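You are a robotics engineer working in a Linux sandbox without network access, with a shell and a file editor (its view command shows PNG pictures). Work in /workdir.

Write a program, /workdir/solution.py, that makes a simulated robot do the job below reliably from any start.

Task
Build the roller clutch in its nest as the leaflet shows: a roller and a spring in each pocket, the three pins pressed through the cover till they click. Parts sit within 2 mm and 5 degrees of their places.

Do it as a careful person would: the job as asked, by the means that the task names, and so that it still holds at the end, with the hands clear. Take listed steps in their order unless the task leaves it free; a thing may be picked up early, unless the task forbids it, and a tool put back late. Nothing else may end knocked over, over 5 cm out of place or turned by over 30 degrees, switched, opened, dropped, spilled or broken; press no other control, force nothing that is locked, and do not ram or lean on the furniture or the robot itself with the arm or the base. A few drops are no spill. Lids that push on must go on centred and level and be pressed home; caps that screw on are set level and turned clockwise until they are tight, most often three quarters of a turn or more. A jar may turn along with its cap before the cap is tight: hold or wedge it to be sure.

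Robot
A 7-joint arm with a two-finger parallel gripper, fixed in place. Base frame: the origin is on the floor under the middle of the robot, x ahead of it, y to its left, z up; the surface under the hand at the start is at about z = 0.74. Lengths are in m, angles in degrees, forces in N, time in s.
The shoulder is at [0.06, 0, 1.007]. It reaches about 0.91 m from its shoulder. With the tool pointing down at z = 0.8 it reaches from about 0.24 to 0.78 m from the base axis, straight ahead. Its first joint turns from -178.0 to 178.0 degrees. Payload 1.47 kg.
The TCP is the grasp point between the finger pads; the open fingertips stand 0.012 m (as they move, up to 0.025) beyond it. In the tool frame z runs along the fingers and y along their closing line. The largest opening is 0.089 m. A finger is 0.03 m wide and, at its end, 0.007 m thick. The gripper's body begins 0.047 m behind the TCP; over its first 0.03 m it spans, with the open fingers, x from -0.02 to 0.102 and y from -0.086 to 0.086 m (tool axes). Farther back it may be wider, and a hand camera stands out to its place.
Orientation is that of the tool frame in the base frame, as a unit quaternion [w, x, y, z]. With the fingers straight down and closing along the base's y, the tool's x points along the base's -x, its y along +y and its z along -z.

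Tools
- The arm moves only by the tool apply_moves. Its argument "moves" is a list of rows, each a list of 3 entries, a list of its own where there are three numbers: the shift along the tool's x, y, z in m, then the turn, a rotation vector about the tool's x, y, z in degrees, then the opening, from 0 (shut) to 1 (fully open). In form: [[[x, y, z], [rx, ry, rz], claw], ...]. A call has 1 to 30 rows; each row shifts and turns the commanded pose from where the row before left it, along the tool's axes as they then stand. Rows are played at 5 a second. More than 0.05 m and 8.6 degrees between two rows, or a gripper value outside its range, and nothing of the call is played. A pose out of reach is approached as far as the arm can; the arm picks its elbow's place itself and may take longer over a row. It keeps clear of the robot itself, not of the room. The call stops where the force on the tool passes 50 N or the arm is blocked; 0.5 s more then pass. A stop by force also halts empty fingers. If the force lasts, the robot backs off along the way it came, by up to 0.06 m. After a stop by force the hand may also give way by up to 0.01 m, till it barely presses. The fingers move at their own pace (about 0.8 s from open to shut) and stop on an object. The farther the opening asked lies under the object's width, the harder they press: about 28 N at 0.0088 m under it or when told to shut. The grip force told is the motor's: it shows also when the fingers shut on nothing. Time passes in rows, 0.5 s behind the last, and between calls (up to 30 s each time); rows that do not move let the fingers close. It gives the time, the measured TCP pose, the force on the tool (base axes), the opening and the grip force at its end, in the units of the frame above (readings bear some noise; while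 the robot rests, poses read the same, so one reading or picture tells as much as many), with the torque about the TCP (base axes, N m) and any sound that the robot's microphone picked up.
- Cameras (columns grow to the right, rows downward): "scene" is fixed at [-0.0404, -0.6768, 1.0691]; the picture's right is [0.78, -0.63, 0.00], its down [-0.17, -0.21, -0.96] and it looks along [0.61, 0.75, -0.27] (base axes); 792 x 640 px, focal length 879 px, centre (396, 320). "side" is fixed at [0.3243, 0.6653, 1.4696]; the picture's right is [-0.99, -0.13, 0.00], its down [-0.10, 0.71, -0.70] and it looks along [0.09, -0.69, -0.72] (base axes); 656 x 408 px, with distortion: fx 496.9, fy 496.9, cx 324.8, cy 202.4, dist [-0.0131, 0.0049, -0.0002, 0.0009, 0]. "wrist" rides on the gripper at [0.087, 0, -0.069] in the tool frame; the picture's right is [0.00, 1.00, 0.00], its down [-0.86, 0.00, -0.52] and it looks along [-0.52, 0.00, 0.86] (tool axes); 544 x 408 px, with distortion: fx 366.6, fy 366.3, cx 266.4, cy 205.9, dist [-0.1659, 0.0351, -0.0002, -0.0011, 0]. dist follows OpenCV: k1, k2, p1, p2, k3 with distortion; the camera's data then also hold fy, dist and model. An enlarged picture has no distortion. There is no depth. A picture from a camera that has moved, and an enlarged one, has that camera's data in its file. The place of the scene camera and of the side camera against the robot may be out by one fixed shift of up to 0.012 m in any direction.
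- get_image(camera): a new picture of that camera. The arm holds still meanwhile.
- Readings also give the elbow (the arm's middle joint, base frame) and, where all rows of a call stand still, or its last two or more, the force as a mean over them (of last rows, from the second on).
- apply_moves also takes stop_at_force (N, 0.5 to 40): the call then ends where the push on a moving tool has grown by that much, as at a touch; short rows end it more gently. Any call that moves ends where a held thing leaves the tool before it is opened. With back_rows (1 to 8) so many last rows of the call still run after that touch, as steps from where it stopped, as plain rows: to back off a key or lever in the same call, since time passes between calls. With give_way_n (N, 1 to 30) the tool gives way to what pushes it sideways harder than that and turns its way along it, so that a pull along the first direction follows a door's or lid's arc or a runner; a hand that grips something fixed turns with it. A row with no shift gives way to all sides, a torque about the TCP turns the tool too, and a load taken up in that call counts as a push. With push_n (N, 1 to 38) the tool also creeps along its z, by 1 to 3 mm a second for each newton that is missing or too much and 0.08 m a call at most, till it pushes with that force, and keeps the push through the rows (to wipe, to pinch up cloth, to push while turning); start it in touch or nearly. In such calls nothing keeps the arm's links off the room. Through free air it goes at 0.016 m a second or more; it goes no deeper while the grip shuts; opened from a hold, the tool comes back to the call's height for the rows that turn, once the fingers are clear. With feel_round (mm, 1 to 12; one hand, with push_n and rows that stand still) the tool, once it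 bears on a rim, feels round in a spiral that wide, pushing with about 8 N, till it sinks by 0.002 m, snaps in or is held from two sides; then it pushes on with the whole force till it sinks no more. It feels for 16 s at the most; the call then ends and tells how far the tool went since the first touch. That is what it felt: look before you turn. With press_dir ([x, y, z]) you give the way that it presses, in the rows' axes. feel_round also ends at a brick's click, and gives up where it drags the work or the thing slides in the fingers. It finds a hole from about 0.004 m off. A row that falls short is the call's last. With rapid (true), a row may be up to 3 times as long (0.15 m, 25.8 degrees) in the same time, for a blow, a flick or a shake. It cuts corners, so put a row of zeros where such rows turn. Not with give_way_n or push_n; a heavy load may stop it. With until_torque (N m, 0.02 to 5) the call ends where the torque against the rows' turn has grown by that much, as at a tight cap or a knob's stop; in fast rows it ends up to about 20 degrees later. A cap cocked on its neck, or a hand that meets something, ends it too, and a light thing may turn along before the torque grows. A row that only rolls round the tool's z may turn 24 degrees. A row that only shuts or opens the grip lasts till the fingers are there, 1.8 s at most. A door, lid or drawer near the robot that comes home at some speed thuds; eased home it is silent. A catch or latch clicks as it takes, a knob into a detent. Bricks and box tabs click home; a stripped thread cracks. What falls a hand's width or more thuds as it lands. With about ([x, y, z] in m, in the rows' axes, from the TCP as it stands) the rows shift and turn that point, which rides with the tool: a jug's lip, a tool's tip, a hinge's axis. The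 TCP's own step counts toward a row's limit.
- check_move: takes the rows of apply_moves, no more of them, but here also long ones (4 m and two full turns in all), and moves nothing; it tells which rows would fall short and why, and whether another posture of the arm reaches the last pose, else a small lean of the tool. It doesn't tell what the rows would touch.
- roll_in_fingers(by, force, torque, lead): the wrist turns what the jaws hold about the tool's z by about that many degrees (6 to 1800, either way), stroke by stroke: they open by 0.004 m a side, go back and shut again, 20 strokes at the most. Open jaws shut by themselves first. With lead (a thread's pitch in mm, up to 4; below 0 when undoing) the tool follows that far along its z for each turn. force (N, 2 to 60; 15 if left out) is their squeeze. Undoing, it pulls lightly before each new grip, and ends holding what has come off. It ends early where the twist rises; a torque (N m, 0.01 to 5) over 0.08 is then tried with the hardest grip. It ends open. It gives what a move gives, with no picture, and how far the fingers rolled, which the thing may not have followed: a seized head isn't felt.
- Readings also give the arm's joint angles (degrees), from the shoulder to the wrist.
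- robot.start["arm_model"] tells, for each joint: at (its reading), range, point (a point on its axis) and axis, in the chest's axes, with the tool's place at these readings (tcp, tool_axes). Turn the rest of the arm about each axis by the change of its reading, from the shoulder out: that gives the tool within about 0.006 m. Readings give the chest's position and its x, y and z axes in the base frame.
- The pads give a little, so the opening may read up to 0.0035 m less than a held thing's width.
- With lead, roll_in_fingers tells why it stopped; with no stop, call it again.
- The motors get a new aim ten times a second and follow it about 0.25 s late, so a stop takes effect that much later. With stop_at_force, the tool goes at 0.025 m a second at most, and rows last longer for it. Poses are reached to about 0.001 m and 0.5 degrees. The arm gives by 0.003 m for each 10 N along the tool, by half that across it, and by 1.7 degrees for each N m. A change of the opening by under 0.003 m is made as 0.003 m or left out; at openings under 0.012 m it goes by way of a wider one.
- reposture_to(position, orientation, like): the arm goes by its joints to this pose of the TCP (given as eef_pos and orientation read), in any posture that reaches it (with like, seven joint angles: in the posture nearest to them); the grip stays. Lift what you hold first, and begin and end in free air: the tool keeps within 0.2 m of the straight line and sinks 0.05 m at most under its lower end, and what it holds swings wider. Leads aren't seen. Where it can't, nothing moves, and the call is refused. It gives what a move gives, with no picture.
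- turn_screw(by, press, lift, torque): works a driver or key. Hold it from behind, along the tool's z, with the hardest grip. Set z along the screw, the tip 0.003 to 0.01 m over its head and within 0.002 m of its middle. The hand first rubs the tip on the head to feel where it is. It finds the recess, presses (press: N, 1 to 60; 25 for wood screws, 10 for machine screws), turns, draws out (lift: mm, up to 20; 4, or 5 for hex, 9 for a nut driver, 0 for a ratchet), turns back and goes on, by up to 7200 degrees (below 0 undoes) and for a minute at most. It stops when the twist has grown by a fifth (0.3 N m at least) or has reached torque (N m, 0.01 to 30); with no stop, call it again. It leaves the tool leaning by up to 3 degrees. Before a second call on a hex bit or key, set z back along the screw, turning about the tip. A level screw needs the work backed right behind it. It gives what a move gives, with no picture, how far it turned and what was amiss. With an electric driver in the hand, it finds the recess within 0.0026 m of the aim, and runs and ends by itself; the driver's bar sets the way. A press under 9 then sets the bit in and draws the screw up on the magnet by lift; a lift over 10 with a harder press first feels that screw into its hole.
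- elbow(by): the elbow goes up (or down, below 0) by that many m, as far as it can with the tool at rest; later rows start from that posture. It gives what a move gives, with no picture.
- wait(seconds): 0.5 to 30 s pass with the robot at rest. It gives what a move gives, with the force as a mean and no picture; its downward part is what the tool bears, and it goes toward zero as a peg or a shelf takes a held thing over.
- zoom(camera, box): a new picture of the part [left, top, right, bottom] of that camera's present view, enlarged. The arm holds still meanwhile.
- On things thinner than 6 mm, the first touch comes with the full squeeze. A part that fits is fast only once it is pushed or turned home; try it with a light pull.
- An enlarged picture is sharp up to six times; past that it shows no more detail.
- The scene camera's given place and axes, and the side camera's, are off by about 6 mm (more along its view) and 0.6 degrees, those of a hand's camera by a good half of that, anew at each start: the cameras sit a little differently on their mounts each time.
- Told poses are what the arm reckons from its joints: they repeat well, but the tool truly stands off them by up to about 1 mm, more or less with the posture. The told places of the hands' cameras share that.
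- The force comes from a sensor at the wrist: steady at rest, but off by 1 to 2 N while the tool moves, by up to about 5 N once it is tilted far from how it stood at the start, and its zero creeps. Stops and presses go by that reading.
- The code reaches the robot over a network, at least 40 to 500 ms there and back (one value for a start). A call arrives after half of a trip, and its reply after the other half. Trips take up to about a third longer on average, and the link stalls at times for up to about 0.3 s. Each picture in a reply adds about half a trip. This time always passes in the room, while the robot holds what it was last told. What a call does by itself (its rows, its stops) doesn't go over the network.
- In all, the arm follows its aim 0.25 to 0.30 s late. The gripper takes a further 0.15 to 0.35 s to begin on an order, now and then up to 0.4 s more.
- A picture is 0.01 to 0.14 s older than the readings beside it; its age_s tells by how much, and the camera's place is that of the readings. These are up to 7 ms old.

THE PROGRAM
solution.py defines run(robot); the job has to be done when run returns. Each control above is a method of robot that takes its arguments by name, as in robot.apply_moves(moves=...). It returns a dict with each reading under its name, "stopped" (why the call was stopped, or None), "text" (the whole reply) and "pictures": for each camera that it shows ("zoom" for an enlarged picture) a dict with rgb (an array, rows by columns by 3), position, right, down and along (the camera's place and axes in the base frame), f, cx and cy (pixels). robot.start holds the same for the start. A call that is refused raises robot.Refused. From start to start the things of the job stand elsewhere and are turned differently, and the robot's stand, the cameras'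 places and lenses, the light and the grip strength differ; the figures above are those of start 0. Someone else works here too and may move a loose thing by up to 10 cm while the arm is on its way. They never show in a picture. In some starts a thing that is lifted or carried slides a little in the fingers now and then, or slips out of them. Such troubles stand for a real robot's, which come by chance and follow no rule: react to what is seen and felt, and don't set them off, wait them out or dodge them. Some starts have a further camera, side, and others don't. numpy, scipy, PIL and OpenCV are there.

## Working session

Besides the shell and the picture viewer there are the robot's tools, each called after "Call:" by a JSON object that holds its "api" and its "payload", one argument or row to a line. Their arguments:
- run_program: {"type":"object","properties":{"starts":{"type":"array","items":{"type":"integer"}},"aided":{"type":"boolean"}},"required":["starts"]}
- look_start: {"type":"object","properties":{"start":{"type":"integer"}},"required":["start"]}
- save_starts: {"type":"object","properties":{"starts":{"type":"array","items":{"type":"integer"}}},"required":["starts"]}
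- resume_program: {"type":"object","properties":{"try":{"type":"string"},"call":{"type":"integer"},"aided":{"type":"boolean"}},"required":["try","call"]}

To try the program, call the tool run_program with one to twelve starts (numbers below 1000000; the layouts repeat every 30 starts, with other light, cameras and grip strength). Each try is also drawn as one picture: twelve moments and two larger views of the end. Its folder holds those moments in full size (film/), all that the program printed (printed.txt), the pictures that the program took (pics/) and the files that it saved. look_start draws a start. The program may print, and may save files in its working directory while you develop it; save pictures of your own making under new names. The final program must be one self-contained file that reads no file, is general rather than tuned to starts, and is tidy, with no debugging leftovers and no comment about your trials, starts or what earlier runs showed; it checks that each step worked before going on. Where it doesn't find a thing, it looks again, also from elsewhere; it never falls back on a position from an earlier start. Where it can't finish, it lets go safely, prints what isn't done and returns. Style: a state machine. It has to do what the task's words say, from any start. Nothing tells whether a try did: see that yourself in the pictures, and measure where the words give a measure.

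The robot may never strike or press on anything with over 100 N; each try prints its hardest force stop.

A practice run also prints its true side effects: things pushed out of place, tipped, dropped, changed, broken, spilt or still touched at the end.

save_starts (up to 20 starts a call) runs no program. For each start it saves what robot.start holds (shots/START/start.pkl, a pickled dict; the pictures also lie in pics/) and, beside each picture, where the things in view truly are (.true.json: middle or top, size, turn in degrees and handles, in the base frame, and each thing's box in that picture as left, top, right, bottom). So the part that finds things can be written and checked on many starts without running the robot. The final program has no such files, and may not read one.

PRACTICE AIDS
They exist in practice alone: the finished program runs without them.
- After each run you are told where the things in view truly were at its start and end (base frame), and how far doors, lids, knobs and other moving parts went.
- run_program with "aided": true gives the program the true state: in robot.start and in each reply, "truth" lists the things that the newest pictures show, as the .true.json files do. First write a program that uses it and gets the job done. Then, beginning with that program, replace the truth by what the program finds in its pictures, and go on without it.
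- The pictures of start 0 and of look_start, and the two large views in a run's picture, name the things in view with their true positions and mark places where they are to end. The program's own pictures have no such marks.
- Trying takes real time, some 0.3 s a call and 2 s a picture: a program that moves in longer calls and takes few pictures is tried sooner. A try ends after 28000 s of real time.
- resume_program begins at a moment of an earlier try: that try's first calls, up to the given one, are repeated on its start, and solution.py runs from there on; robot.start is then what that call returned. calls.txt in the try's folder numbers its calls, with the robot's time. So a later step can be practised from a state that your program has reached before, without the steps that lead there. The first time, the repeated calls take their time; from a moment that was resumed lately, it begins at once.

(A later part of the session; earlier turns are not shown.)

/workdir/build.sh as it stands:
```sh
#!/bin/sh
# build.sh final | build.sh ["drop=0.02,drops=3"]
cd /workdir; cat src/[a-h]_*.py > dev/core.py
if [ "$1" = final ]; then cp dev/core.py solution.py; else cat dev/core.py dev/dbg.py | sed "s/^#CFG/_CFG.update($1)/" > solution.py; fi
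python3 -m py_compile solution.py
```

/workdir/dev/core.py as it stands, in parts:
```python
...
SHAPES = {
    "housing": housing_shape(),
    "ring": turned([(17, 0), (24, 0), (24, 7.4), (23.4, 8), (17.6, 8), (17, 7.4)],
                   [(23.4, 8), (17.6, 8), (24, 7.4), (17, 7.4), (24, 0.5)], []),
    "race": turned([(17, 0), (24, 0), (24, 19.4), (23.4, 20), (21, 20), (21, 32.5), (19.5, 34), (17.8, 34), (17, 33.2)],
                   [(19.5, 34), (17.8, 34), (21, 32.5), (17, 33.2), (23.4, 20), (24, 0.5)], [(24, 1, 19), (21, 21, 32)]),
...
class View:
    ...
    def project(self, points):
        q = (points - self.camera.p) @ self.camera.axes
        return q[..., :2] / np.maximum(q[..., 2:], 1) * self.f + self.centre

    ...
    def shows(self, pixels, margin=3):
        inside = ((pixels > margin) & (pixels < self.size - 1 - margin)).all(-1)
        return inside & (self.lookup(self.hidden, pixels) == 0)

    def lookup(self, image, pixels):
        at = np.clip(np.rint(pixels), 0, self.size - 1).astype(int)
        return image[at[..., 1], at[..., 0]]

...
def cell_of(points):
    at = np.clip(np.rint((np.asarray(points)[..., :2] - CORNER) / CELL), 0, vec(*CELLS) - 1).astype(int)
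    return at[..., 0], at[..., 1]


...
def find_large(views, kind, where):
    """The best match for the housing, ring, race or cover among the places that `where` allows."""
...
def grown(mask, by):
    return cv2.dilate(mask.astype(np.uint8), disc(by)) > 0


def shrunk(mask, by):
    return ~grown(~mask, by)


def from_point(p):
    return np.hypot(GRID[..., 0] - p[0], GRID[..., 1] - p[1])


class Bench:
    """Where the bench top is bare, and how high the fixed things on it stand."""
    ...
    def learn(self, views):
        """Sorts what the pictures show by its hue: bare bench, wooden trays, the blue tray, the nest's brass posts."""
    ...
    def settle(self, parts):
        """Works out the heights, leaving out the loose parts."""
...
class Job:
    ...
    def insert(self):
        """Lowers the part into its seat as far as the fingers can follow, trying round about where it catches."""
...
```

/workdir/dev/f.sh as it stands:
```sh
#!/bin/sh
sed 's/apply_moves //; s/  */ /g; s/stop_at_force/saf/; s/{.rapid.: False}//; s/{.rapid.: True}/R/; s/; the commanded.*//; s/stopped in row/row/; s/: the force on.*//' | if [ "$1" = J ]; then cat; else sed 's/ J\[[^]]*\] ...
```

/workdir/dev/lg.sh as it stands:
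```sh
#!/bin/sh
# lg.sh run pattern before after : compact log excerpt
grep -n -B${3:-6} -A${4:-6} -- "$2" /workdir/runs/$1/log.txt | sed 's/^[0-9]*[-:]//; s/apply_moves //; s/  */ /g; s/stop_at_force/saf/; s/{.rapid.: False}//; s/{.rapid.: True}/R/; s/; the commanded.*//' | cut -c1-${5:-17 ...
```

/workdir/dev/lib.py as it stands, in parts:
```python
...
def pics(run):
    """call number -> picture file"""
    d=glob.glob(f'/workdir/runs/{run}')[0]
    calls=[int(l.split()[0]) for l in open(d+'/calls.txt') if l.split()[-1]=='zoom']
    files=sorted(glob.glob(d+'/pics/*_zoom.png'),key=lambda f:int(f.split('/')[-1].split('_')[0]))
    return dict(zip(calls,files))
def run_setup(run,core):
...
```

View /workdir/runs/014_start12/film.png

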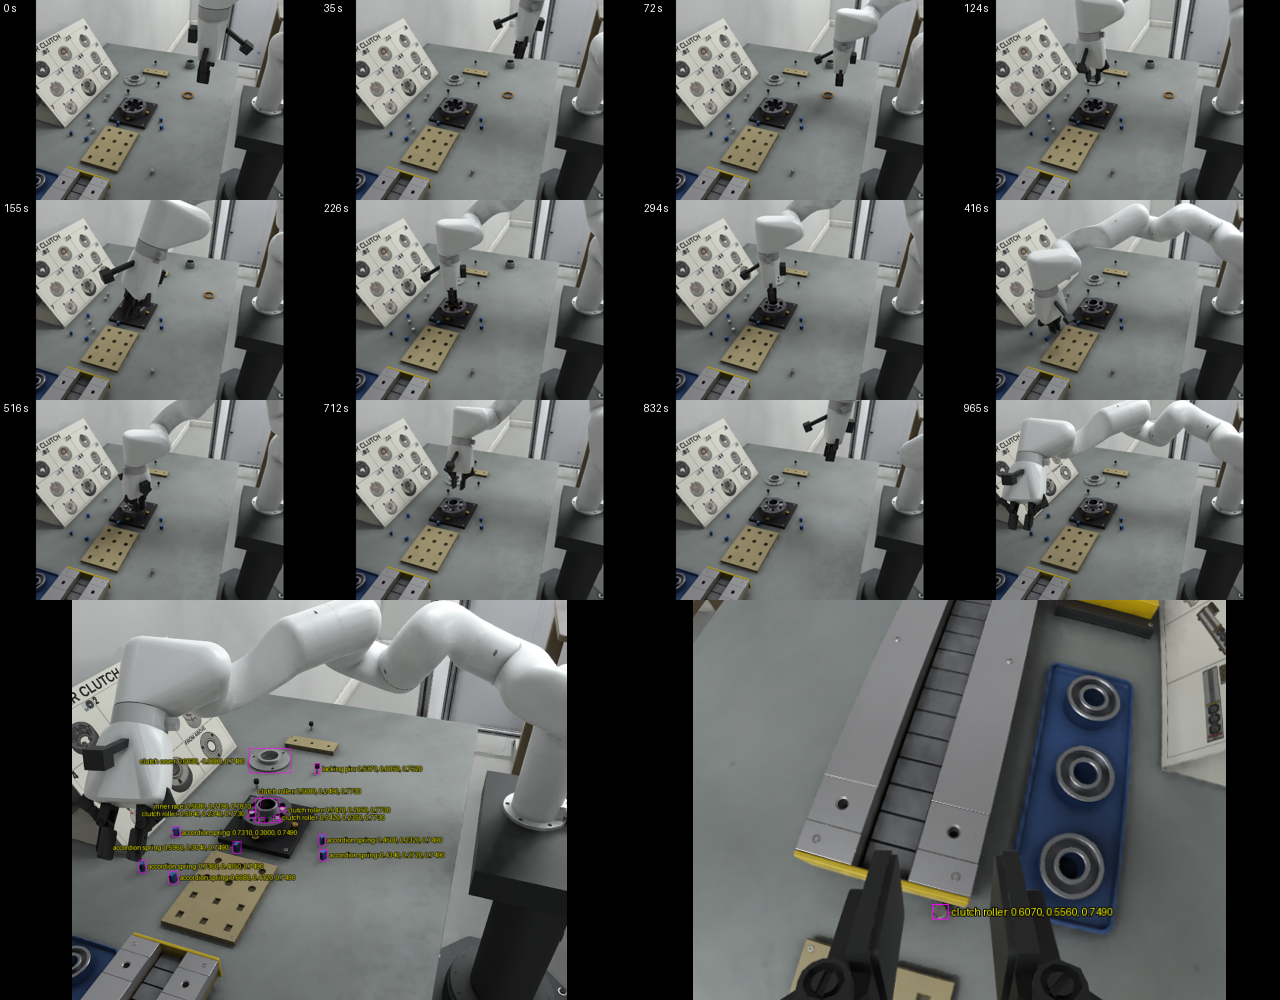

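```bash
cd /workdir && cat runs/014_start12/printed.txt | cut -c1-200; for p in "#254 \|#255 \|#256 \|#257 " ; do dev/lg.sh 014_start12 "^pick #254" 8 7; done; dev/lg.sh 014_start12 "^pick #455" 8 7;  dev/lg.sh 014_start12 "^approach #5[23][0-9]" 0 12
```

```text
pick: the fingers closed to 0.0 mm, not on the ring
The ring is not where it was seen.
pick: the fingers met something on their way down to the roller
The roller is not where it was seen.
approach: the bench has changed
pick: the fingers met something on their way down to the roller
The roller is not where it was seen.
The roller is not where it was seen.
The roller is not where it was seen.
approach: the move ended early (stopped in row 5: the force on the tool passed its limit at 50 N (the readings are from after the stop); the commanded pose is now the measured one)
The roller is not where it was seen.
approach: the bench has changed
approach: the move ended early (stopped in row 10: the force on the tool passed its limit at 50 N (the readings are from after the stop); the commanded pose is now the measured one)
approach: the move ended early (stopped in row 3: the held thing left the tool; the commanded pose is now the measured one)
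The roller is not where it was seen.
The roller is not where it was seen.
The roller is not where it was seen.
The roller is not where it was seen.
approach: the move ended early (stopped in row 5: the force on the tool passed its limit at 50 N (the readings are from after the stop); the commanded pose is now the measured one)
pick: the fingers met something on their way down to the roller
Not done: roller, spring, spring, spring, spring, spring, spring, cover, pin, pin, pin
 #249 t302.1 n3 R p[514.2 195.9 110.2] e[ 0.3 -0.1 -0. ] w26.2 F[0.0, -0.1, 0.2] J[10, 5, 12, 139, -3, 16, 2] 
 housing [568.96 219.72] yaw30.24 z0.1 s0.66
 seat race1 1 d[0.3 0.1 0.3] y0.0 s0.60 true[-0.7 0.7 0. ] y-28 t0
approach #250 roller2
 #251 t304.9 n9 R p[545.9 495.7 51.6] e[0.2 0.7 0.4] w26.2 F[0.1, 0.1, 0.3] J[34, 44, 12, 90, -18, 26, 12] 
 #253 t307.0 n7 R p[578.4 527.8 51.8] e[-0.4 -0.4 0.6] w26.2 F[0.0, 0.1, 0.4] J[36, 53, 12, 74, -17, 33, 10] 
 inspect roller [608.3 556.2 10.7] y0 t0 s0.84 foot 1.2 moved [1.7 0.3 1.1] true[607. 556. 9.] y-153.0 t0
 grasp shift [611.2 559.12 42.05] tw-0 pitch20 c4.49 o22
pick #254 roller2
 #255 t309.9 n7 R p[609.1 566.7 84.6] e[-2.1 7.6 32.2] w24.3 F[-13.8, -5.3, 31.2] J[39, 63, 13, 51, -15, 45, 7] 
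 #256 t310.9 n23 {'saf': 4} p[610.4 567.2 85.9] e[-0.8 8.1 43.8] w21.7 F[-1.0, -1.2, 3.5] J[39, 63, 13, 50, -15, 45, 7] stopped in row 2: the force on the tool changed by
!! pick Mishap('the fingers met something on their way down to the roller')
recover #256 roller2
 #257 t312.5 n3 p[610.8 567.4 85.1] e[ 0.4 0.2 -0.8] w30.4 F[1.7, -0.1, 3.0] J[39, 63, 13, 50, -15, 45, 7] 
 #258 t313.9 n3 p[608.9 567.6 147.9] e[-1.5 0.4 -2.2] w29.6 F[0.4, -0.1, 0.5] J[39, 59, 14, 47, -14, 52, 6] 
check #258 roller2
 #449 t542.5 n5 R p[517.7 189. 110.3] e[ 0.1 -0.7 0.1] w25.5 F[0.0, 0.2, 0.2] J[6, 6, 15, 138, 4, 17, -12] 
 housing [569.03 219.66] yaw30.26 z0.1 s0.61
 seat roller5 1 d[-0.4 0.2 0. ] y-0.0 s0.78 true[ 0.3 -1. -0.5] y34 t0
approach #451 roller6
 #452 t545.1 n8 R p[584.7 472.6 51. ] e[ 0.5 0.1 -0.3] w25.5 F[0.1, 0.4, 0.6] J[22, 50, 23, 82, -8, 34, -33] 
 #454 t547.2 n7 R p[596.7 517.8 51.3] e[ 0.4 0. -0. ] w25.5 F[0.2, 0.6, 1.0] J[28, 58, 21, 66, -9, 40, -31] 
 inspect roller [608.2 556.2 10.2] y0 t0 s0.68 foot 0.7 moved [1.7 0.5 0.7] true[607. 556. 9.] y-153.0 t0
 grasp shift [606.08 548.44 37.6 ] tw30 pitch20 c4.85 o22
pick #455 roller6
 #456 t549.6 n7 R p[608.6 546.7 81.6] e[ 2.5 -1.7 29.2] w23.6 F[-14.3, -18.6, 33.4] J[31, 64, 22, 51, -9, 49, -31] 
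 #457 t550.8 n23 {'saf': 4} p[608.8 546.8 82.1] e[ 2.7 -1.6 44.5] w21.7 F[-1.5, -1.7, 3.8] J[32, 64, 21, 50, -9, 50, -31] stopped in row 3: the force on the tool changed 
!! pick Mishap('the fingers met something on their way down to the roller')
recover #457 roller6
 #458 t552.8 n3 p[608.6 546.9 82.3] e[-0.2 0.1 0.2] w29.6 F[0.2, 0.2, 1.1] J[32, 64, 21, 50, -9, 50, -31] 
 #459 t554.2 n3 p[607. 547.5 148.2] e[-1.8 0.7 -1.9] w29.6 F[0.1, 0.1, 0.7] J[33, 60, 21, 45, -9, 58, -29] 
check #459 roller6
approach #529 roller7
 #530 t639.0 n9 R p[493.7 491.5 51.9] e[-1.2 -0.2 -0.1] w25.5 F[-0.1, 0.3, 1.3] J[6, 47, 41, 105, 0, 15, -59] 
 #532 t641.1 n7 R p[493.3 536.5 45. ] e[-0.5 -0.1 -0.4] w25.5 F[-0.1, -0.1, 1.3] J[14, 52, 38, 96, -1, 17, -55] 
 inspect None foot moved 
approach #533 roller7
 #534 t642.8 elbow n0 {'by': 0.3} p[493.3 536.6 45.5] e[-0.3 0.1 0.3] w25.5 F[-0.1, -0.5, 0.7] J[38, 44, 11, 93, 44, 24, -85] 
 #535 t646.7 n16 R p[458.8 -73.6 85. ] e[-1.9 0.1 1.1] w25.5 F[0.2, -0.1, 0.6] J[27, 2, -37, 141, 1, 37, -14] 
 #537 t648.4 n5 R p[505.5 -71.2 70.4] e[ 0.3 -0. 1.1] w25.5 F[0.3, -0.1, 0.4] J[29, 14, -38, 131, 14, 37, -22] 
 inspect roller [535.1 -68.9 19.3] y-94 t94 s0.31 foot 12.8 moved [ 6.2 1. -0.1] 
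approach #538 roller7
 #539 t652.5 n16 R p[570. 520.8 51. ] e[ 1.9 -0.3 -0.8] w25.5 F[0.1, -0.1, 0.8] J[55, 48, -10, 89, 21, 13, -14] 
 #541 t654.0 n7 R p[585.3 539. 79.8] e[-14.8 -14.9 21.9] w25.5 F[-1.1, -1.2, 2.9] J[55, 49, -12, 82, 19, 20, -11] stopped in row 5: the force on the tool passed its limit
 NOTE 541 {'stops so far': '1, the hardest at 50 N'}
!! approach Mishap('the move ended early (stopped in row 5: the force on the tool passed its limit at 50 N (the readings are from after the stop)
recover #541 roller7
 #542 t655.6 n3 p[585.4 538.5 80. ] e[ 0.1 -0.5 0.2] w33.4 F[1.1, -1.6, 2.1] J[55, 49, -12, 82, 19, 20, -11] 
 NOTE 542 {'stops so far': '1, the hardest at 50 N'}
 #543 t656.8 n3 p[584.7 538.6 149.2] e[-0.6 -0.4 -0.8] w33.4 F[0.2, -0.2, 0.6] J[56, 42, -14, 81, 17, 27, -9] 
 NOTE 543 {'stops so far': '1, the hardest at 50 N'}
check #543 roller7
 #544 t659.0 n8 R p[526.9 176.4 109.1] e[-0. -0.4 -1.1] w25.5 F[0.2, 0.0, 0.3] J[31, 7, -11, 135, 26, 22, -48] 
 NOTE 544 {'stops so far': '1, the hardest at 50 N'}
```

```bash
cd /workdir && cat dev/t11.py; cat dev/t10.py; ./build.sh >/dev/null; grep -n "^survey" runs/014_start12/log.txt | head -3
```

```text
import sys,re,os; sys.path.insert(0,'dev')
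from core import *; from lib import *
run='runs/'+sys.argv[1]
T=open(run+'/log.txt').read(); f=lambda s:np.array(s.split(),float)
g=re.search(r'calib \d+ \[(.*?)\] \[(.*?)\] \[(.*?)\] (\S+)',T)
err=Pose(f(g[1]),turn(*f(g[2]))); H=Pose(f(g[3])*(1,1,0),turn(z=float(g[4]))); org=f(re.search(r'origin \[(.*?)\]',T)[1])
def V(n): return View(load(f'{run}/pics/{n:03d}_zoom.png'),err,org)
calls=[l.split() for l in open(run+'/calls.txt')]
zs=sorted(int(os.path.basename(f)[:3]) for f in glob.glob(run+'/pics/*zoom.png'))
m=dict(zip([int(c[0]) for c in calls if c[3]=='zoom'],zs))
items=[('housing',H,[V(n) for n in zs[3:11]])]
L=[l for l in T.split('\n') if not l.startswith('   #')]
for i,l in enumerate(L):
    g=re.match(r'  inspect (roller|race|pin) \[(.*?)\] y(\S+) t0 s0.[6-9]',l)
    if g and L[i+2].startswith('pick'):
        n=int(re.search(r'#(\d+)',L[i+2]).group(1)); k=g.group(1); p=f(g[2])-SHAPES[k].middle
        items.append((k,Pose(p,turn(z=float(g.group(3)))),[V(m[n-2]),V(m[n])]))
def corr(v,sh,p):
    pts,px,nr=v.trace(sh,p); sc=v.scale(p(sh.middle)); w=max(0.4*sc,1.5)
    off,cl=v.nearest_edges(px,nr,w)
    return p.inverse()(pts),px+nr*off[:,None],nr,np.sqrt(cl/(1+(2.5*off/w)**2))/sc/np.sqrt(len(pts))
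def solve(sel,scale,hz):
    its=[items[i] for i in sel]
    C=[[corr(v,SHAPES[k],fit([v],SHAPES[k],p,STANDING,1.0)[0]) for v in vs] for k,p,vs in its]
    def res(x):
        e=Pose(x[:3],turn(*x[3:6])); out=[x[:3]*0.003,x[3:6]*0.02,x[6:9]*(0.001 if scale else 100)]
        for j,(k,p,vs) in enumerate(its):
            d=x[9+4*j:13+4*j]; q=Pose(p.p*(1,1,0)+d[:3],p.axes@turn(z=d[3])); out.append([d[3]*0.001,d[2]*(100 if hz and j==0 else 1e-4)])
            for v,(loc,px,nr,w) in zip(vs,C[j]):
                if j==0:
                    r=np.hypot(*loc.T[:2]); hole=np.min([np.hypot(*(loc[:,:2]-PIN_CIRCLE*toward(FIRST_HOLE+120*k)[:2]).T) for k in range(3)],0)<4.2
                    s=1+np.where(r>49,x[6],np.where(hole,x[7],x[8]))/100; loc=loc*np.c_[s,s,s*0+1]
                c=(v.told@e).inverse()(q(loc)); u=c[:,:2]/c[:,2:]*v.f+v.centre
                out.append(((u-px)*nr).sum(1)*w)
        return np.concatenate(out)
    s=least_squares(res,np.zeros(9+4*len(its))); x=s.x
    print('mount',x[:6],'scale% rim/hole/pocket',x[6:9],'cost',round(s.cost,4),' z',x[11::4])
solve([0],0,0); solve([0],1,0); solve([0],1,1); solve(range(len(items)),1,0); solve(range(len(items)),1,1)
import sys,re,os; sys.path.insert(0,'dev')
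from core import *; from lib import *
run='runs/'+sys.argv[1]
L=open(run+'/log.txt').read()
g=re.search(r'calib \d+ \[(.*?)\] \[(.*?)\] \[(.*?)\] (\S+)',L); f=lambda s:np.array(s.split(),float)
err=Pose(f(g[1]),turn(*f(g[2]))); H=Pose(f(g[3]),turn(z=float(g[4])))
calls=[l.split() for l in open(run+'/calls.txt')]
zs=sorted(int(os.path.basename(f)[:3]) for f in glob.glob(run+'/pics/*zoom.png'))
m=dict(zip([int(c[0]) for c in calls if c[3]=='zoom'],zs))
RT=turned([(0,18),(6,18),(6,18.2),(5.2,19),(0,19)],[],[],[circle(5.2,19,count=40)])
ST=SpringShape(); ST.edges=ST.edges[ST.edges[:,2]>18.9]
for g in re.finditer(r'^check #(\d+) (\w+)',L,re.M):
    if not g[2].startswith(('roller','spring')): continue
    n=min(k for k in m if k>int(g[1])); v=View(load(f'{run}/pics/{m[n]:03d}_zoom.png'),err)
    h,s=fit([v],SHAPES['housing'],slide([v],SHAPES['housing'],H,3,0.6)[0],STANDING,1.0)
    o=[];o2=[]
    for k in range(6):
        P=h@Pose(axes=turn(z=60*k))
        best=max((fit([v],RT,slide([v],RT,P@Pose((30.7,t,24)),1.5,0.5)[0],LEVEL,0.6) for t in (0,2.5,5,7.5,10)),key=lambda x:x[1])
        q=P.inverse()@best[0]; o.append(f'{q.p[0]:.1f},{q.p[1]:4.1f}({best[1]*100:.0f})')
        if g[2].startswith('spring'):
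            p,s=fit([v],ST,slide([v],ST,P@Pose((30.9,11,24)),1.5,0.5)[0],LEVEL,0.8); q=P.inverse()@p
            b=colour_at([v],p((0,0,19)),(0,0))[0]
            o2.append(f'{q.p[0]:.1f},{q.p[1]:4.1f},{q.yaw:.1f}({s*100:.0f})' if b>0.35 else '-')
    print(g[2][:1]+g[2][6:],' '.join(o),'|',' '.join(o2))
19:survey #28 ring0
50:survey #73 ring0
75:survey #117 ring0
```

```bash
cd /workdir && cat > dev/ortho.py <<'EOF'
import sys,re; sys.path.insert(0,'/workdir/dev')
import core; from core import *; from lib import *
def surveys(run):
    T,H,view=run_setup(run,core); P=pics(run); out=[]
    L=T.splitlines()
    st=[(g[1],int(g[2])) for g in re.finditer(r'^(\w+) #(\d+) ',T,re.M)]
    for (a,n),(b,m) in zip(st,st[1:]):
        if a=='survey': out.append([k for k in P if n<k<=m])
    return T,H,view,out
def ortho(views,z=0,res=1.0,x=(230,930),y=(-700,800)):
    X,Y=np.meshgrid(np.arange(x[1],x[0],-res),np.arange(y[1],y[0],-res),indexing='ij')
    G=np.dstack([X,Y,X*0+z]); im=np.zeros((*X.shape,3),np.uint8); best=np.full(X.shape,9.)
    for v in views:
        px=v.project(G); d=G-v.camera.p; c=np.hypot(d[...,0],d[...,1])/-d[...,2]
        ok=v.shows(px)&(c<best); im[ok]=v.lookup(v.rgb,px)[ok][:,::-1]; best[ok]=c[ok]
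    return im,G
if __name__=='__main__':
    ims=[]
    for run in sys.argv[1:]:
        T,H,view,S=surveys(run); V=[view(n) for n in S[0]]
        y=(H.p[1]-620,H.p[1]+560)
        im,G=ortho(V,res=1.6,y=y); b=Bench(H,V); b.learn(V)
        larger=[]
        for kind in('ring','race','cover'):
            f=find_large(V,kind,grown(shrunk(b.bare,8),SHAPES[kind].radius+22)&(from_point(H.p)>70)&b.zone)
            if f and f.score>.33: larger.append(f)
        b.settle(larger)
        h=b.heights[cell_of(G)]; hm=cv2.applyColorMap(np.uint8(np.clip(h*3.2,0,255)),cv2.COLORMAP_JET); hm[h==0]=0
        ims.append(np.hstack([im,cv2.addWeighted(im,.5,hm,.5,0)]))
    cv2.imwrite('/workdir/pics/a.png',np.vstack(ims))
EOF
python3 dev/ortho.py 014_start12 014_start6 014_start9
```

```text
(no output)
```

View /workdir/pics/a.png

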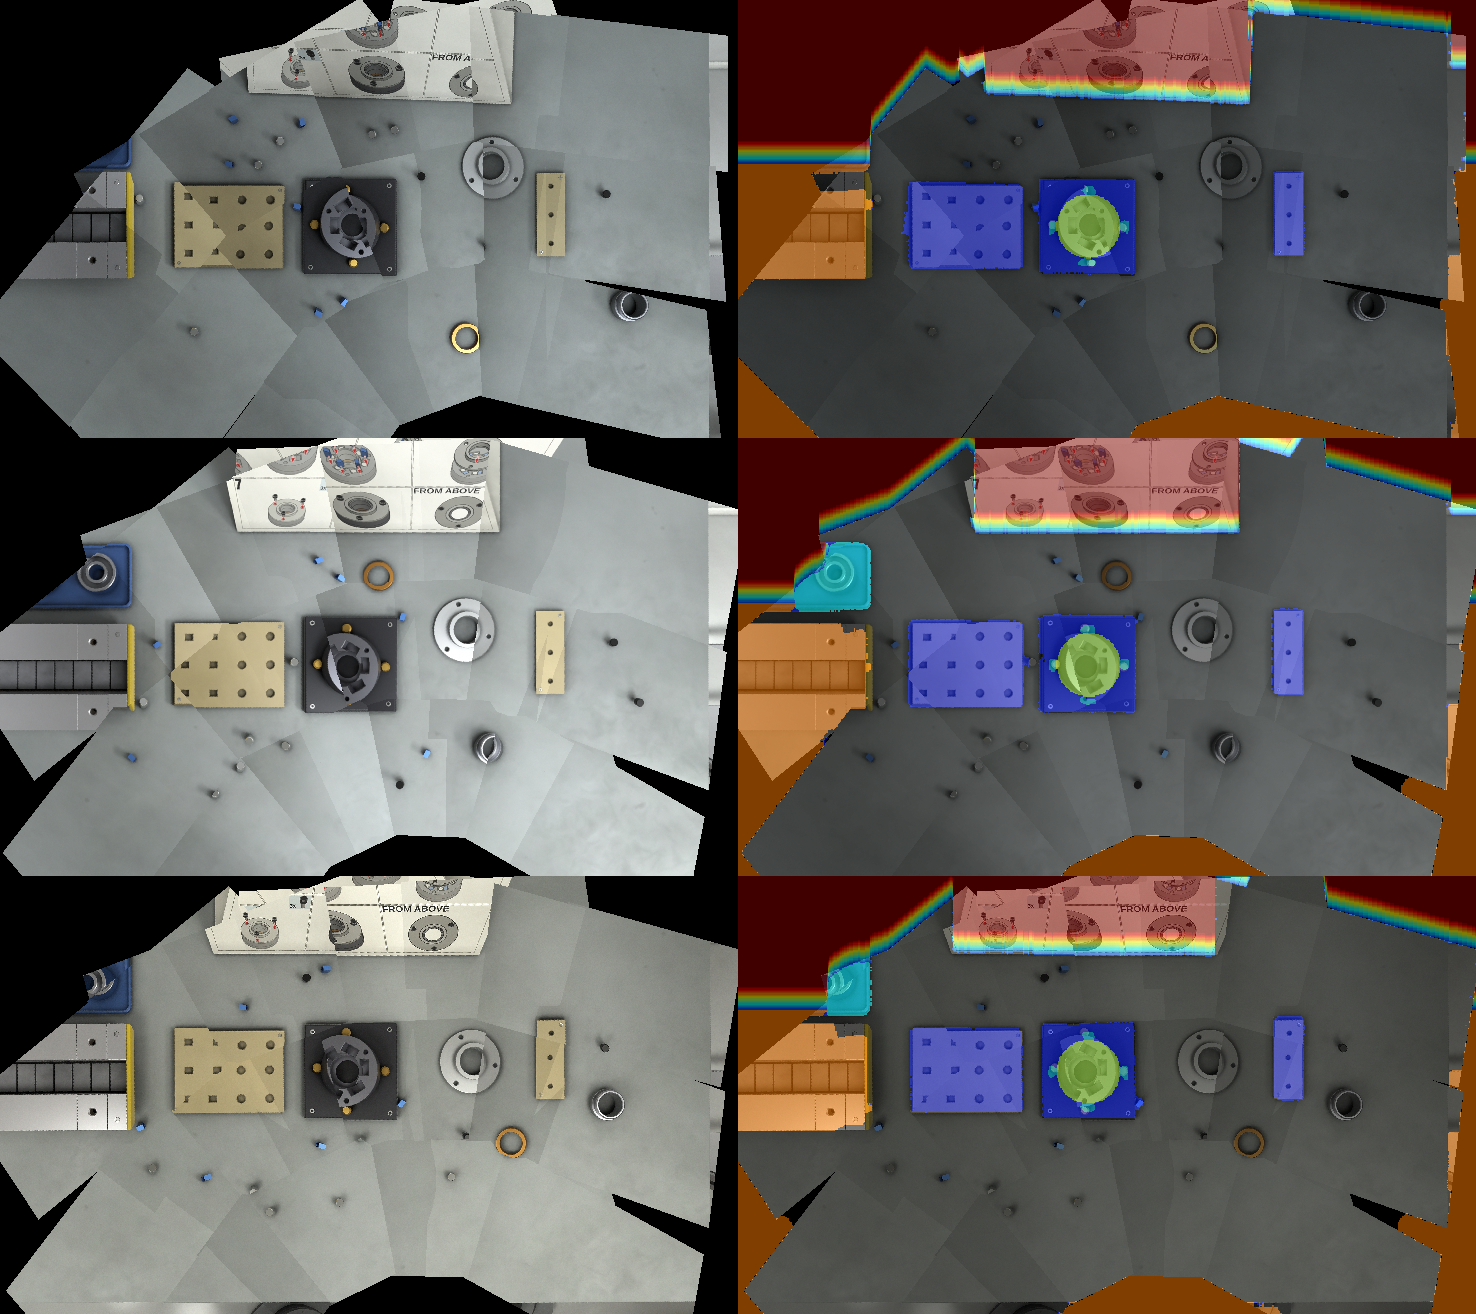

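```bash
cd /workdir && dev/lg.sh 014_start6 "^pick #187" 7 4; grep -n "parts\|MISSED\|inspect\|^approach" runs/014_start6/log.txt | awk -F: '$1>150' | sed 's/| spring[^|]*//g; s/| pin[^|]*//g; s/  */ /g' | cut -c1-330 | head -40
```

```text
 housing [567.85 119.54] yaw90.05 z1.0 s0.59
 seat roller5 1 d[ 0.7 -0.4 0. ] y-0.0 s0.76 true[ 0.1 0.1 -0.5] y-4 t0
approach #183 roller6
 #184 t321.7 n12 R p[480.1 514. 95.8] e[0.9 0.3 0.4] w25.7 F[-0.2, -0.1, 0.3] J[56, 46, -8, 71, 7, 62, 117] 
 #186 t324.8 n7 R p[494.9 471.4 96.1] e[ 0.4 -0.4 0.7] w25.7 F[0.1, -0.1, 0.2] J[54, 41, -9, 80, 7, 59, 113] 
 inspect roller [503.3 449.8 10.4] y-0 t0 s0.88 foot 0.9 moved [0.7 0.2 0.4] true[503. 450. 9.] y107.0 t0
 grasp fit [505.83 442.79 38.72] tw-115 pitch0.0 c0.38 o22
pick #187 roller6
 #188 t327.7 n7 R p[506.2 445.6 85.2] e[ 0.4 2.8 36.7] w21.7 F[-0.3, -0.7, 2.1] J[52, 39, -9, 84, 7, 55, 110] stopped in row 6: the force on the tool passed its limit at 
 NOTE 188 {'stops so far': '1, the hardest at 50 N'}
!! pick Mishap('the move ended early (stopped in row 6: the force on the tool passed its limit at 50 N (the readings are from after the stop)
recover #188 roller6
151:approach #149 roller4
154: inspect roller [359.4 335.9 10.7] y0 t0 s0.80 foot 1.2 moved [1. 0.4 0.4] true[359. 336. 9.] y-66.0 t0
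174:approach #166 roller5
177: inspect roller [437.6 220.4 10.4] y0 t0 s0.83 foot 0.9 moved [ 0.9 -0.1 -0.9] true[438. 221. 9.] y-159.0 t0
197:approach #183 roller6
200: inspect roller [503.3 449.8 10.4] y-0 t0 s0.88 foot 0.9 moved [0.7 0.2 0.4] true[503. 450. 9.] y107.0 t0
256: parts cover [623.1 -63. 8.8] y15 t0 s0.60 | roller [502.7 449.2 9. ] y0 t0 s0.50 | roller [451.9 279.6 9.8] y-0 t0 s0.36 | roller [623.5 477.7 6.4] y-93 t90 s0.33
257: MISSED spring [643. 36. 9.] r113 y-10.0 t0
258:approach #241 roller6
263: inspect roller [452. 280.1 9.8] y-0 t0 s0.84 foot 0.3 moved [ 0.1 0.5 -0. ] true[452. 281. 9.] y-66.0 t0
292:approach #258 roller7
297: inspect roller [503. 450. 9.8] y-0 t0 s0.38 foot 0.3 moved [0.3 0.8 0.8] true[503. 450. 9.] y107.0 t0
349: parts cover [623.2 -62.3 9. ] y16 t0 s0.57 | roller [502.4 449.6 9.6] y0 t0 s0.53 | roller [629.4 490.2 6.5] y91 t79 s0.45 | roller [475.5 521.3 6.3] y86 t75 s0.40 | roller [476.8 547.7 10.1] y90 t62 s0.38 | roller [910.5 39.8 18.3] y88 t84 s0.37 | roller [475.1 487.8 6.1] y-86 t97 s0.33 | roller [479.6 504.9 6.3] y-0 t88 s
350:approach #315 roller7
355: inspect roller [623.3 490.4 9.2] y0 t0 s0.15 foot -0.3 moved [-6. 0.1 2.7] 
411: parts cover [623.3 -62.5 8.8] y16 t0 s0.58 | roller [502.4 449.4 9.9] y0 t0 s0.51 | roller [512.7 216.7 4.8] y-89 t97 s0.32 | roller [626.3 494.8 10.7] y-92 t47 s0.27 | roller [472.5 544. 6.1] y-102 t90 s0.26
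412:approach #374 roller7
417: inspect roller [503. 450.3 10.1] y-0 t0 s0.38 foot 0.6 moved [0.6 0.9 0.2] true[503. 450. 9.] y107.0 t0
470: parts cover [623.2 -62.7 8.9] y15 t0 s0.57 | roller [502.5 449.6 8.7] y0 t0 s0.50 | roller [623.2 477.7 6.6] y-97 t91 s0.35 | roller [648.7 499.7 5.9] y-2 t85 s0.27
471:approach #432 roller7
476: inspect roller [503. 450. 9.6] y-0 t0 s0.81 foot 0.1 moved [0.5 0.4 0.9] true[503. 450. 9.] y107.0 t0
481: inspect roller [503. 450.1 10. ] y0 t0 s0.37 foot 0.5 moved [0. 0. 0.5] true[503. 450. 9.] y107.0 t0
534: parts cover [623.2 -62.4 9.2] y16 t0 s0.54 | roller [502.2 449.6 9.4] y-0 t0 s0.50 | roller [475.2 521.9 6. ] y87 t80 s0.36 | roller [910.5 39.7 18.4] y86 t85 s0.33 | roller [474.7 487.8 6. ] y-86 t97 s0.31 | roller [486. 490.5 5.6] y79 t83 s0.30 | roller [476.7 547.9 10.2] y89 t60 s0.28 | roller [629.5 500.7 6.4] y26 t90 s
535: MISSED spring [643. 36. 9.] r113 y-10.0 t0
536:approach #494 roller7
541: inspect roller [482.2 524.6 10.6] y1 t52 s0.04 foot 0.4 moved [7. 2.7 4.5] 
542:approach #498 roller7
547: inspect roller [503.2 450.2 10. ] y-0 t0 s0.37 foot 0.5 moved [0.9 0.6 0.6] true[503. 450. 9.] y107.0 t0
604: parts cover [623.7 -62. 9.7] y16 t0 s0.57 | roller [502.7 450.3 10.1] y0 t0 s0.51 | roller [509.4 217.6 5.5] y-89 t97 s0.32 | roller [626.3 498.6 10.3] y90 t55 s0.30 | roller [626.1 478.9 10.6] y90 t56 s0.28
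605:approach #558 roller7
610: inspect roller [503. 450. 10.] y-0 t0 s0.37 foot 0.5 moved [ 0.3 -0.3 -0.1] true[503. 450. 9.] y107.0 t0
```

```bash
cd /workdir && dev/lg.sh 014_start9 "^pick #639" 7 3; echo; dev/lg.sh 014_start9 "^pick #499" 7 3; echo; sed -n '/^approach #1[3-9][0-9] roller3/,/^recover/p' runs/014_start9/log.txt | dev/f.sh | head -70; dev/lg.sh 014_start9 "^approach #331" 0 6
```

```text
 housing [618.2 118.01] yaw90.22 z-0.3 s0.44
 seat spring10 1 d[0.5 0.1 0. ] y-0.5 s0.45 true[-0.8 -1.8 -0.5] y-1 t0
approach #635 spring11
 #636 t793.3 n9 R p[562.2 393.6 76.5] e[1.5 0.3 1.9] w25.9 F[-0.4, -0.1, -0.4] J[20, 44, 23, 82, -18, 57, -67] 
 #638 t795.1 n5 R p[541.5 433.9 61. ] e[0.2 0.5 0.9] w25.5 F[0.2, 0.0, -0.3] J[25, 47, 23, 79, -19, 56, -63] 
 inspect spring [532. 454.4 10.6] y121 t0 s0.68 foot 1.1 moved [ 0.9 -0.3 0.4] true[532. 456. 9.] y120.0 t0
 grasp fit [535.81 447.94 38.6 ] tw78 pitch0.0 c0.28 o19
pick #639 spring11
 #640 t797.1 n7 R p[538.1 449.1 85.2] e[ 2.3 1.2 36.7] w18.9 F[-0.6, -0.3, 3.1] J[26, 47, 24, 75, -20, 60, -67] stopped in row 6: the force on the tool passed its limit a
 NOTE 640 {'stops so far': '1, the hardest at 50 N'}
!! pick Mishap('the move ended early (stopped in row 6: the force on the tool passed its limit at 50 N (the readings are from after the stop)

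 #494 t621.6 n7 R p[ 534.9 -186.9 39.4] e[ 0. -0.4 -0.3] w25.5 F[-0.1, 0.5, -0.6] J[-51, 27, 13, 136, -58, -19, 18] 
 inspect roller [ 582.6 -184.8 5. ] y-0 t84 s0.28 foot -1.9 moved [-0.2 0.6 -2.7] 
approach #495 roller7
 #496 t624.6 n10 R p[481.1 52.6 71. ] e[-0.7 -0.4 -0. ] w25.5 F[0.0, 0.6, 0.1] J[-65, 23, 72, 135, -34, 42, 32] 
 #498 t626.8 n7 R p[525.9 52.4 56.4] e[-0.5 -0.3 -0.1] w25.5 F[-0.4, 0.4, 0.1] J[-52, 31, 60, 125, -40, 45, 35] 
 inspect roller [548.3 53.1 9.6] y-83 t91 s0.35 foot 3.5 moved [-1.8 0.6 2.9] 
 grasp shift [535.28 52.94 29.69] tw-6 pitch0 c4.10 o29
pick #499 roller7
 #500 t629.1 n7 R p[535.4 53.2 41.4] e[ 0.2 0.3 -0.1] w28.5 F[-0.3, 0.3, -0.1] J[-49, 35, 57, 123, -43, 45, 36] 
 #501 t630.5 n7 {'saf': 4} p[535.2 53.6 37.6] e[-0.1 0.7 8. ] w28.5 F[-0.4, 0.5, 0.7] J[-49, 35, 57, 123, -44, 44, 36] stopped in row 4: the force on the tool changed by 
!! pick Mishap('the fingers met something on their way down to the roller')

approach #182 roller3
 #183 t228.1 n8 R p[366.3 118.8 74.8] e[-0.3 0.1 0.3] w25.5 F[0.0, 0.1, 0.6] 
 #185 t230.2 n7 R p[408.8 134.3 59.3] e[ 0.3 0.4 -0.8] w25.5 F[0.0, 0.1, 0.4] 
 inspect roller [429.3 141.1 11.4] y0 t0 s0.62 foot 1.9 moved [-1.4 -1. 1.1] true[430. 143. 9.] y-179.0 t0
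 grasp fit [421.89 139.76 38.72] tw-11 pitch0.0 c0.09 o22
pick #186 roller3
 #187 t232.6 n7 R p[422.4 139.3 48.6] e[ 0.5 -0.5 0. ] w21.5 F[0.0, 0.1, 0.3] 
 #188 t234.4 n6 {'saf': 4} p[421.8 140. 38.5] e[-0.1 0.2 -0.2] w21.5 F[-0.1, 0.0, 0.4] 
 #189 t236.2 n3 p[421.7 140. 38.6] e[-0.2 0.2 -0.1] w11.8 F[-0.2, -0.1, 0.7] 
carry #189 roller3
 #190 t239.2 n12  p[584.7 136.6 94.8] e[ 0. -0. 0.2] w11.8 F[-0.1, -0.3, -0.3] 
 housing [617.55 118.2 ] yaw90.43 z1.1 s0.82
 held exp[ 7.66 -0.04 38.64] dfoot[0.44 0.73 0.13] dmid[0.43 0.71 0.13] rot[-0.07 0.05 0. ] s0.68 true[ 0.4 -0.6 -1.6] t0
insert #192 roller3
 #193 t240.7 n3  p[584.3 137.3 85.4] e[-0.1 0.3 0.3] w11.8 F[0.1, -0.1, -0.2] 
 #194 t242.2 n14 {'saf': 4} p[584.6 137.3 82.6] e[ 0.1 0.4 12.5] w11.8 F[-0.1, 0.2, 0.5] row 4
 #195 t243.4 n3 p[584.7 137.3 82.6] e[ 0.2 -0. 1.3] w11.8 F[-0.2, 0.1, 2.7] 
 #196 t244.6 n3 p[584.6 137.2 82.6] e[ 0.2 -0.2 2.6] w11.8 F[0.3, 0.8, 3.8] 
 #197 t245.8 n3 p[585. 137.5 82.4] e[ 0.6 -0.1 3.7] w11.8 F[-2.0, 0.1, 7.8] 
 #198 t246.8 n2  p[584.4 137.4 85.2] e[-0. -0.2 0.1] w11.8 F[-0.3, 0.2, -0.3] 
 #199 t248.0 n3  p[583.5 136.9 84.5] e[-0.2 -0.5 -0.6] w11.8 F[-0.2, 0.3, -0.2] 
 #200 t249.7 n14 {'saf': 4} p[584.2 137. 82.5] e[ 0.5 -0.3 12.4] w11.8 F[0.0, -0.1, 0.5] row 6
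 #201 t250.9 n3 p[584.3 137. 82.4] e[0.1 0.1 1.2] w11.8 F[-0.5, -0.2, 2.6] 
 #202 t252.1 n3 p[584.4 137.1 82.4] e[0.2 0.3 2.5] w11.8 F[-1.2, -0.4, 4.4] 
 #203 t253.3 n3 p[583.9 137.3 82.2] e[-0.1 0.6 3.6] w11.8 F[-0.7, -0.3, 6.9] 
 #204 t254.5 n3 p[584.1 137.4 82.1] e[0.3 0.8 4.8] w11.8 F[-2.1, 0.0, 8.8] 
 #205 t255.5 n2  p[583.3 136.5 84.5] e[-0.5 -0. -0.6] w11.8 F[-0.2, -0.1, -0.2] 
 #206 t256.7 n3  p[585.1 137. 85. ] e[-0. 0.4 -0.1] w11.8 F[-0.3, 0.2, -0.3] 
 #207 t258.5 n14 {'saf': 4} p[585.3 136.8 82.3] e[ 0.1 0.2 12.2] w11.8 F[-0.5, 0.3, 1.1] row 6
 #208 t259.7 n3 p[585.4 136.8 82.3] e[0.1 0. 1.3] w11.8 F[-0.4, 0.2, 2.9] 
 #209 t260.9 n3 p[585.3 136.7 82.3] e[ 0.1 -0.1 2.6] w11.8 F[-0.1, 0.9, 3.9] 
 #210 t262.1 n3 p[585.4 136.9 82.2] e[ 0.1 -0.1 3.8] w11.8 F[-1.6, -0.9, 7.5] 
 #211 t263.3 n3 p[585.4 137. 82.2] e[0.3 0.2 5.1] w11.8 F[-1.1, -0.2, 8.6] 
 #212 t264.3 n2  p[584.4 136.9 84.5] e[-0.7 0.1 -0.6] w11.8 F[-0.2, 0.0, -0.3] 
 #213 t265.5 n3  p[583.5 136. 85.3] e[-0.5 -0.3 0.2] w11.8 F[0.0, 0.2, -0.2] 
 #214 t267.1 n14 {'saf': 4} p[584.1 136.1 82.1] e[ 0. -0.1 12. ] w11.8 F[0.2, 0.2, -0.1] row 5
 #215 t268.3 n3 p[584.1 136.1 82.1] e[-0.1 0. 1.3] w11.8 F[-0.1, 0.0, 2.3] 
 #216 t269.5 n3 p[584.3 136.2 82.1] e[0.1 0.1 2.6] w11.8 F[-0.7, -0.1, 4.1] 
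 #217 t270.7 n3 p[584.5 136.3 82. ] e[0.4 0.3 3.8] w11.8 F[-2.1, -0.5, 7.4] 
 #218 t271.9 n3 p[584.5 136.4 81.9] e[0.8 0.5 5. ] w11.8 F[-0.8, -0.3, 8.4] 
 #219 t272.9 n2  p[583.3 135.7 84.7] e[-0.3 -0.2 -0.4] w11.8 F[-0.4, 0.2, -0.5] 
 #220 t274.1 n3  p[583.9 137.8 84.6] e[-0.9 0.2 -0.5] w11.8 F[-0.5, -0.3, 0.2] 
 #221 t276.0 n14 {'saf': 4} p[584.9 138.2 82.3] e[ 0.1 0.6 12.2] w11.8 F[-0.2, 0.3, 0.2] row 7
 #222 t277.2 n3 p[585. 138.3 82.2] e[0. 0. 1.2] w11.8 F[-0.3, 0.2, 2.4] 
 #223 t278.4 n3 p[585.1 138.3 82.2] e[ 0.2 -0. 2.5] w11.8 F[-1.0, 0.1, 4.1] 
 #224 t279.6 n3 p[585.4 138.4 82.1] e[0.6 0. 3.7] w11.8 F[-2.4, -0.3, 7.4] 
 #225 t280.9 n3 p[585.4 138.5 82.1] e[1.1 0.2 5. ] w11.8 F[-1.0, -0.3, 8.4] 
 #226 t281.8 n2  p[584. 137.9 84.2] e[-0.3 -0.4 -0.9] w11.8 F[-0.3, 0.3, -0.2] 
 #227 t283.0 n3  p[582.6 137.5 85.3] e[-0.3 -0.3 0.2] w11.8 F[-0.1, 0.2, -0.5] 
 #228 t284.9 n14 {'saf': 4} p[583. 137.5 82. ] e[ 0. -0.3 11.9] w11.8 F[-0.3, 0.5, 0.5] row 6
 #229 t286.1 n3 p[583. 137.5 81.9] e[-0. -0.1 1.2] w11.8 F[-0.5, 0.4, 2.5] 
 #230 t287.3 n3 p[583.2 137.6 81.9] e[0.2 0. 2.5] w11.8 F[-1.3, 0.1, 4.2] 
 #231 t288.5 n3 p[583.5 137.7 81.9] e[0.6 0.2 3.8] w11.8 F[-2.5, -0.2, 7.6] 
 #232 t289.7 n3 p[583.3 137.9 81.8] e[0.9 0.4 5. ] w11.8 F[-1.6, -0.2, 8.5] 
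 #233 t290.7 n2  p[582.6 137.4 85. ] e[ 0.2 -0.1 -0.1] w11.8 F[-0.2, 0.3, -0.4] 
 #234 t291.9 n3  p[585.4 136.3 84.6] e[-0.5 0.2 -0.5] w11.8 F[-0.4, 0.2, -0.4] 
 #235 t293.8 n14 {'saf': 4} p[585.7 136.6 82. ] e[-0.3 0.6 11.9] w11.8 F[-0.4, -0.1, 0.4] row 6
 #236 t295.0 n3 p[585.8 136.6 82. ] e[0.1 0. 1.3] w11.8 F[-0.6, -0.2, 2.6] 
 #237 t296.2 n3 p[585.9 136.6 82. ] e[0.3 0.1 2.6] w11.8 F[-1.1, -0.4, 4.4] 
 #238 t297.5 n3 p[586. 136.6 81.9] e[0.6 0.2 3.8] w11.8 F[-1.4, 0.0, 7.1] 
 #239 t298.7 n3 p[586.2 136.7 81.9] e[1. 0.4 5.1] w11.8 F[-2.1, -0.2, 8.9] 
 #240 t299.7 n2  p[585.2 135.9 84.5] e[-0. -0.4 -0.6] w11.8 F[-0.4, 0.1, -0.4] 
 #241 t300.9 n3  p[583.6 136. 85.2] e[-0.1 0.5 0.1] w11.8 F[-0.1, 0.4, -0.5] 
 #242 t302.5 n14 {'saf': 4} p[584.1 135.9 82.1] e[ 0.4 0.3 12. ] w11.8 F[-0.6, 0.4, 0.2] row 5
 #243 t303.7 n3 p[584.2 135.9 82.1] e[ 0.2 -0. 1.3] w11.8 F[-0.7, 0.4, 2.4] 
 #244 t304.9 n3 p[584.1 135.8 82. ] e[ 0.2 -0.1 2.5] w11.8 F[-0.3, 1.0, 3.7] 
 #245 t306.1 n3 p[584.3 135.9 82. ] e[ 0.4 -0.1 3.8] w11.8 F[-2.9, -0.3, 7.6] 
 #246 t307.3 n3 p[584.3 136. 82. ] e[1. 0.1 5.1] w11.8 F[-1.6, -0.1, 8.4] 
 #247 t308.3 n2  p[582.7 135.4 84.5] e[-0.6 -0.5 -0.6] w11.8 F[-0.2, 0.4, -0.4] 
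 #248 t309.5 n3  p[585.8 138. 85. ] e[ 0.6 -0.4 -0.1] w11.8 F[0.1, 0.6, -0.1] 
approach #331 roller4
 #332 t404.9 n12 R p[316.7 -68.8 104.8] e[154.4 -3.6 5.1] w25.5 F[-0.3, 0.2, 0.0] J[33, -82, -63, 181, -88, 72, 70] 
 NOTE 332 {'out of reach, approached as far as the arm can': 'row 6 (row 6: joint 4 at its end (1 is at the shoulder); short by 0.048 m and 2.0 degrees)'}
!! approach Mishap('the arm fell short')
recover #332 roller4
 #333 t406.5 n3 p[316.7 -68.9 104.8] e[ 0. -0.1 0. ] w33.7 F[-0.4, 0.3, 0.0] J[33, -82, -63, 181, -88, 72, 70] 
 #334 t407.5 n2 p[316.5 -68.8 150.2] e[-0.2 0. 0.2] w33.7 F[-0.3, 0.0, -0.2] J[36, -87, -50, 177, -73, 79, 68] 
```

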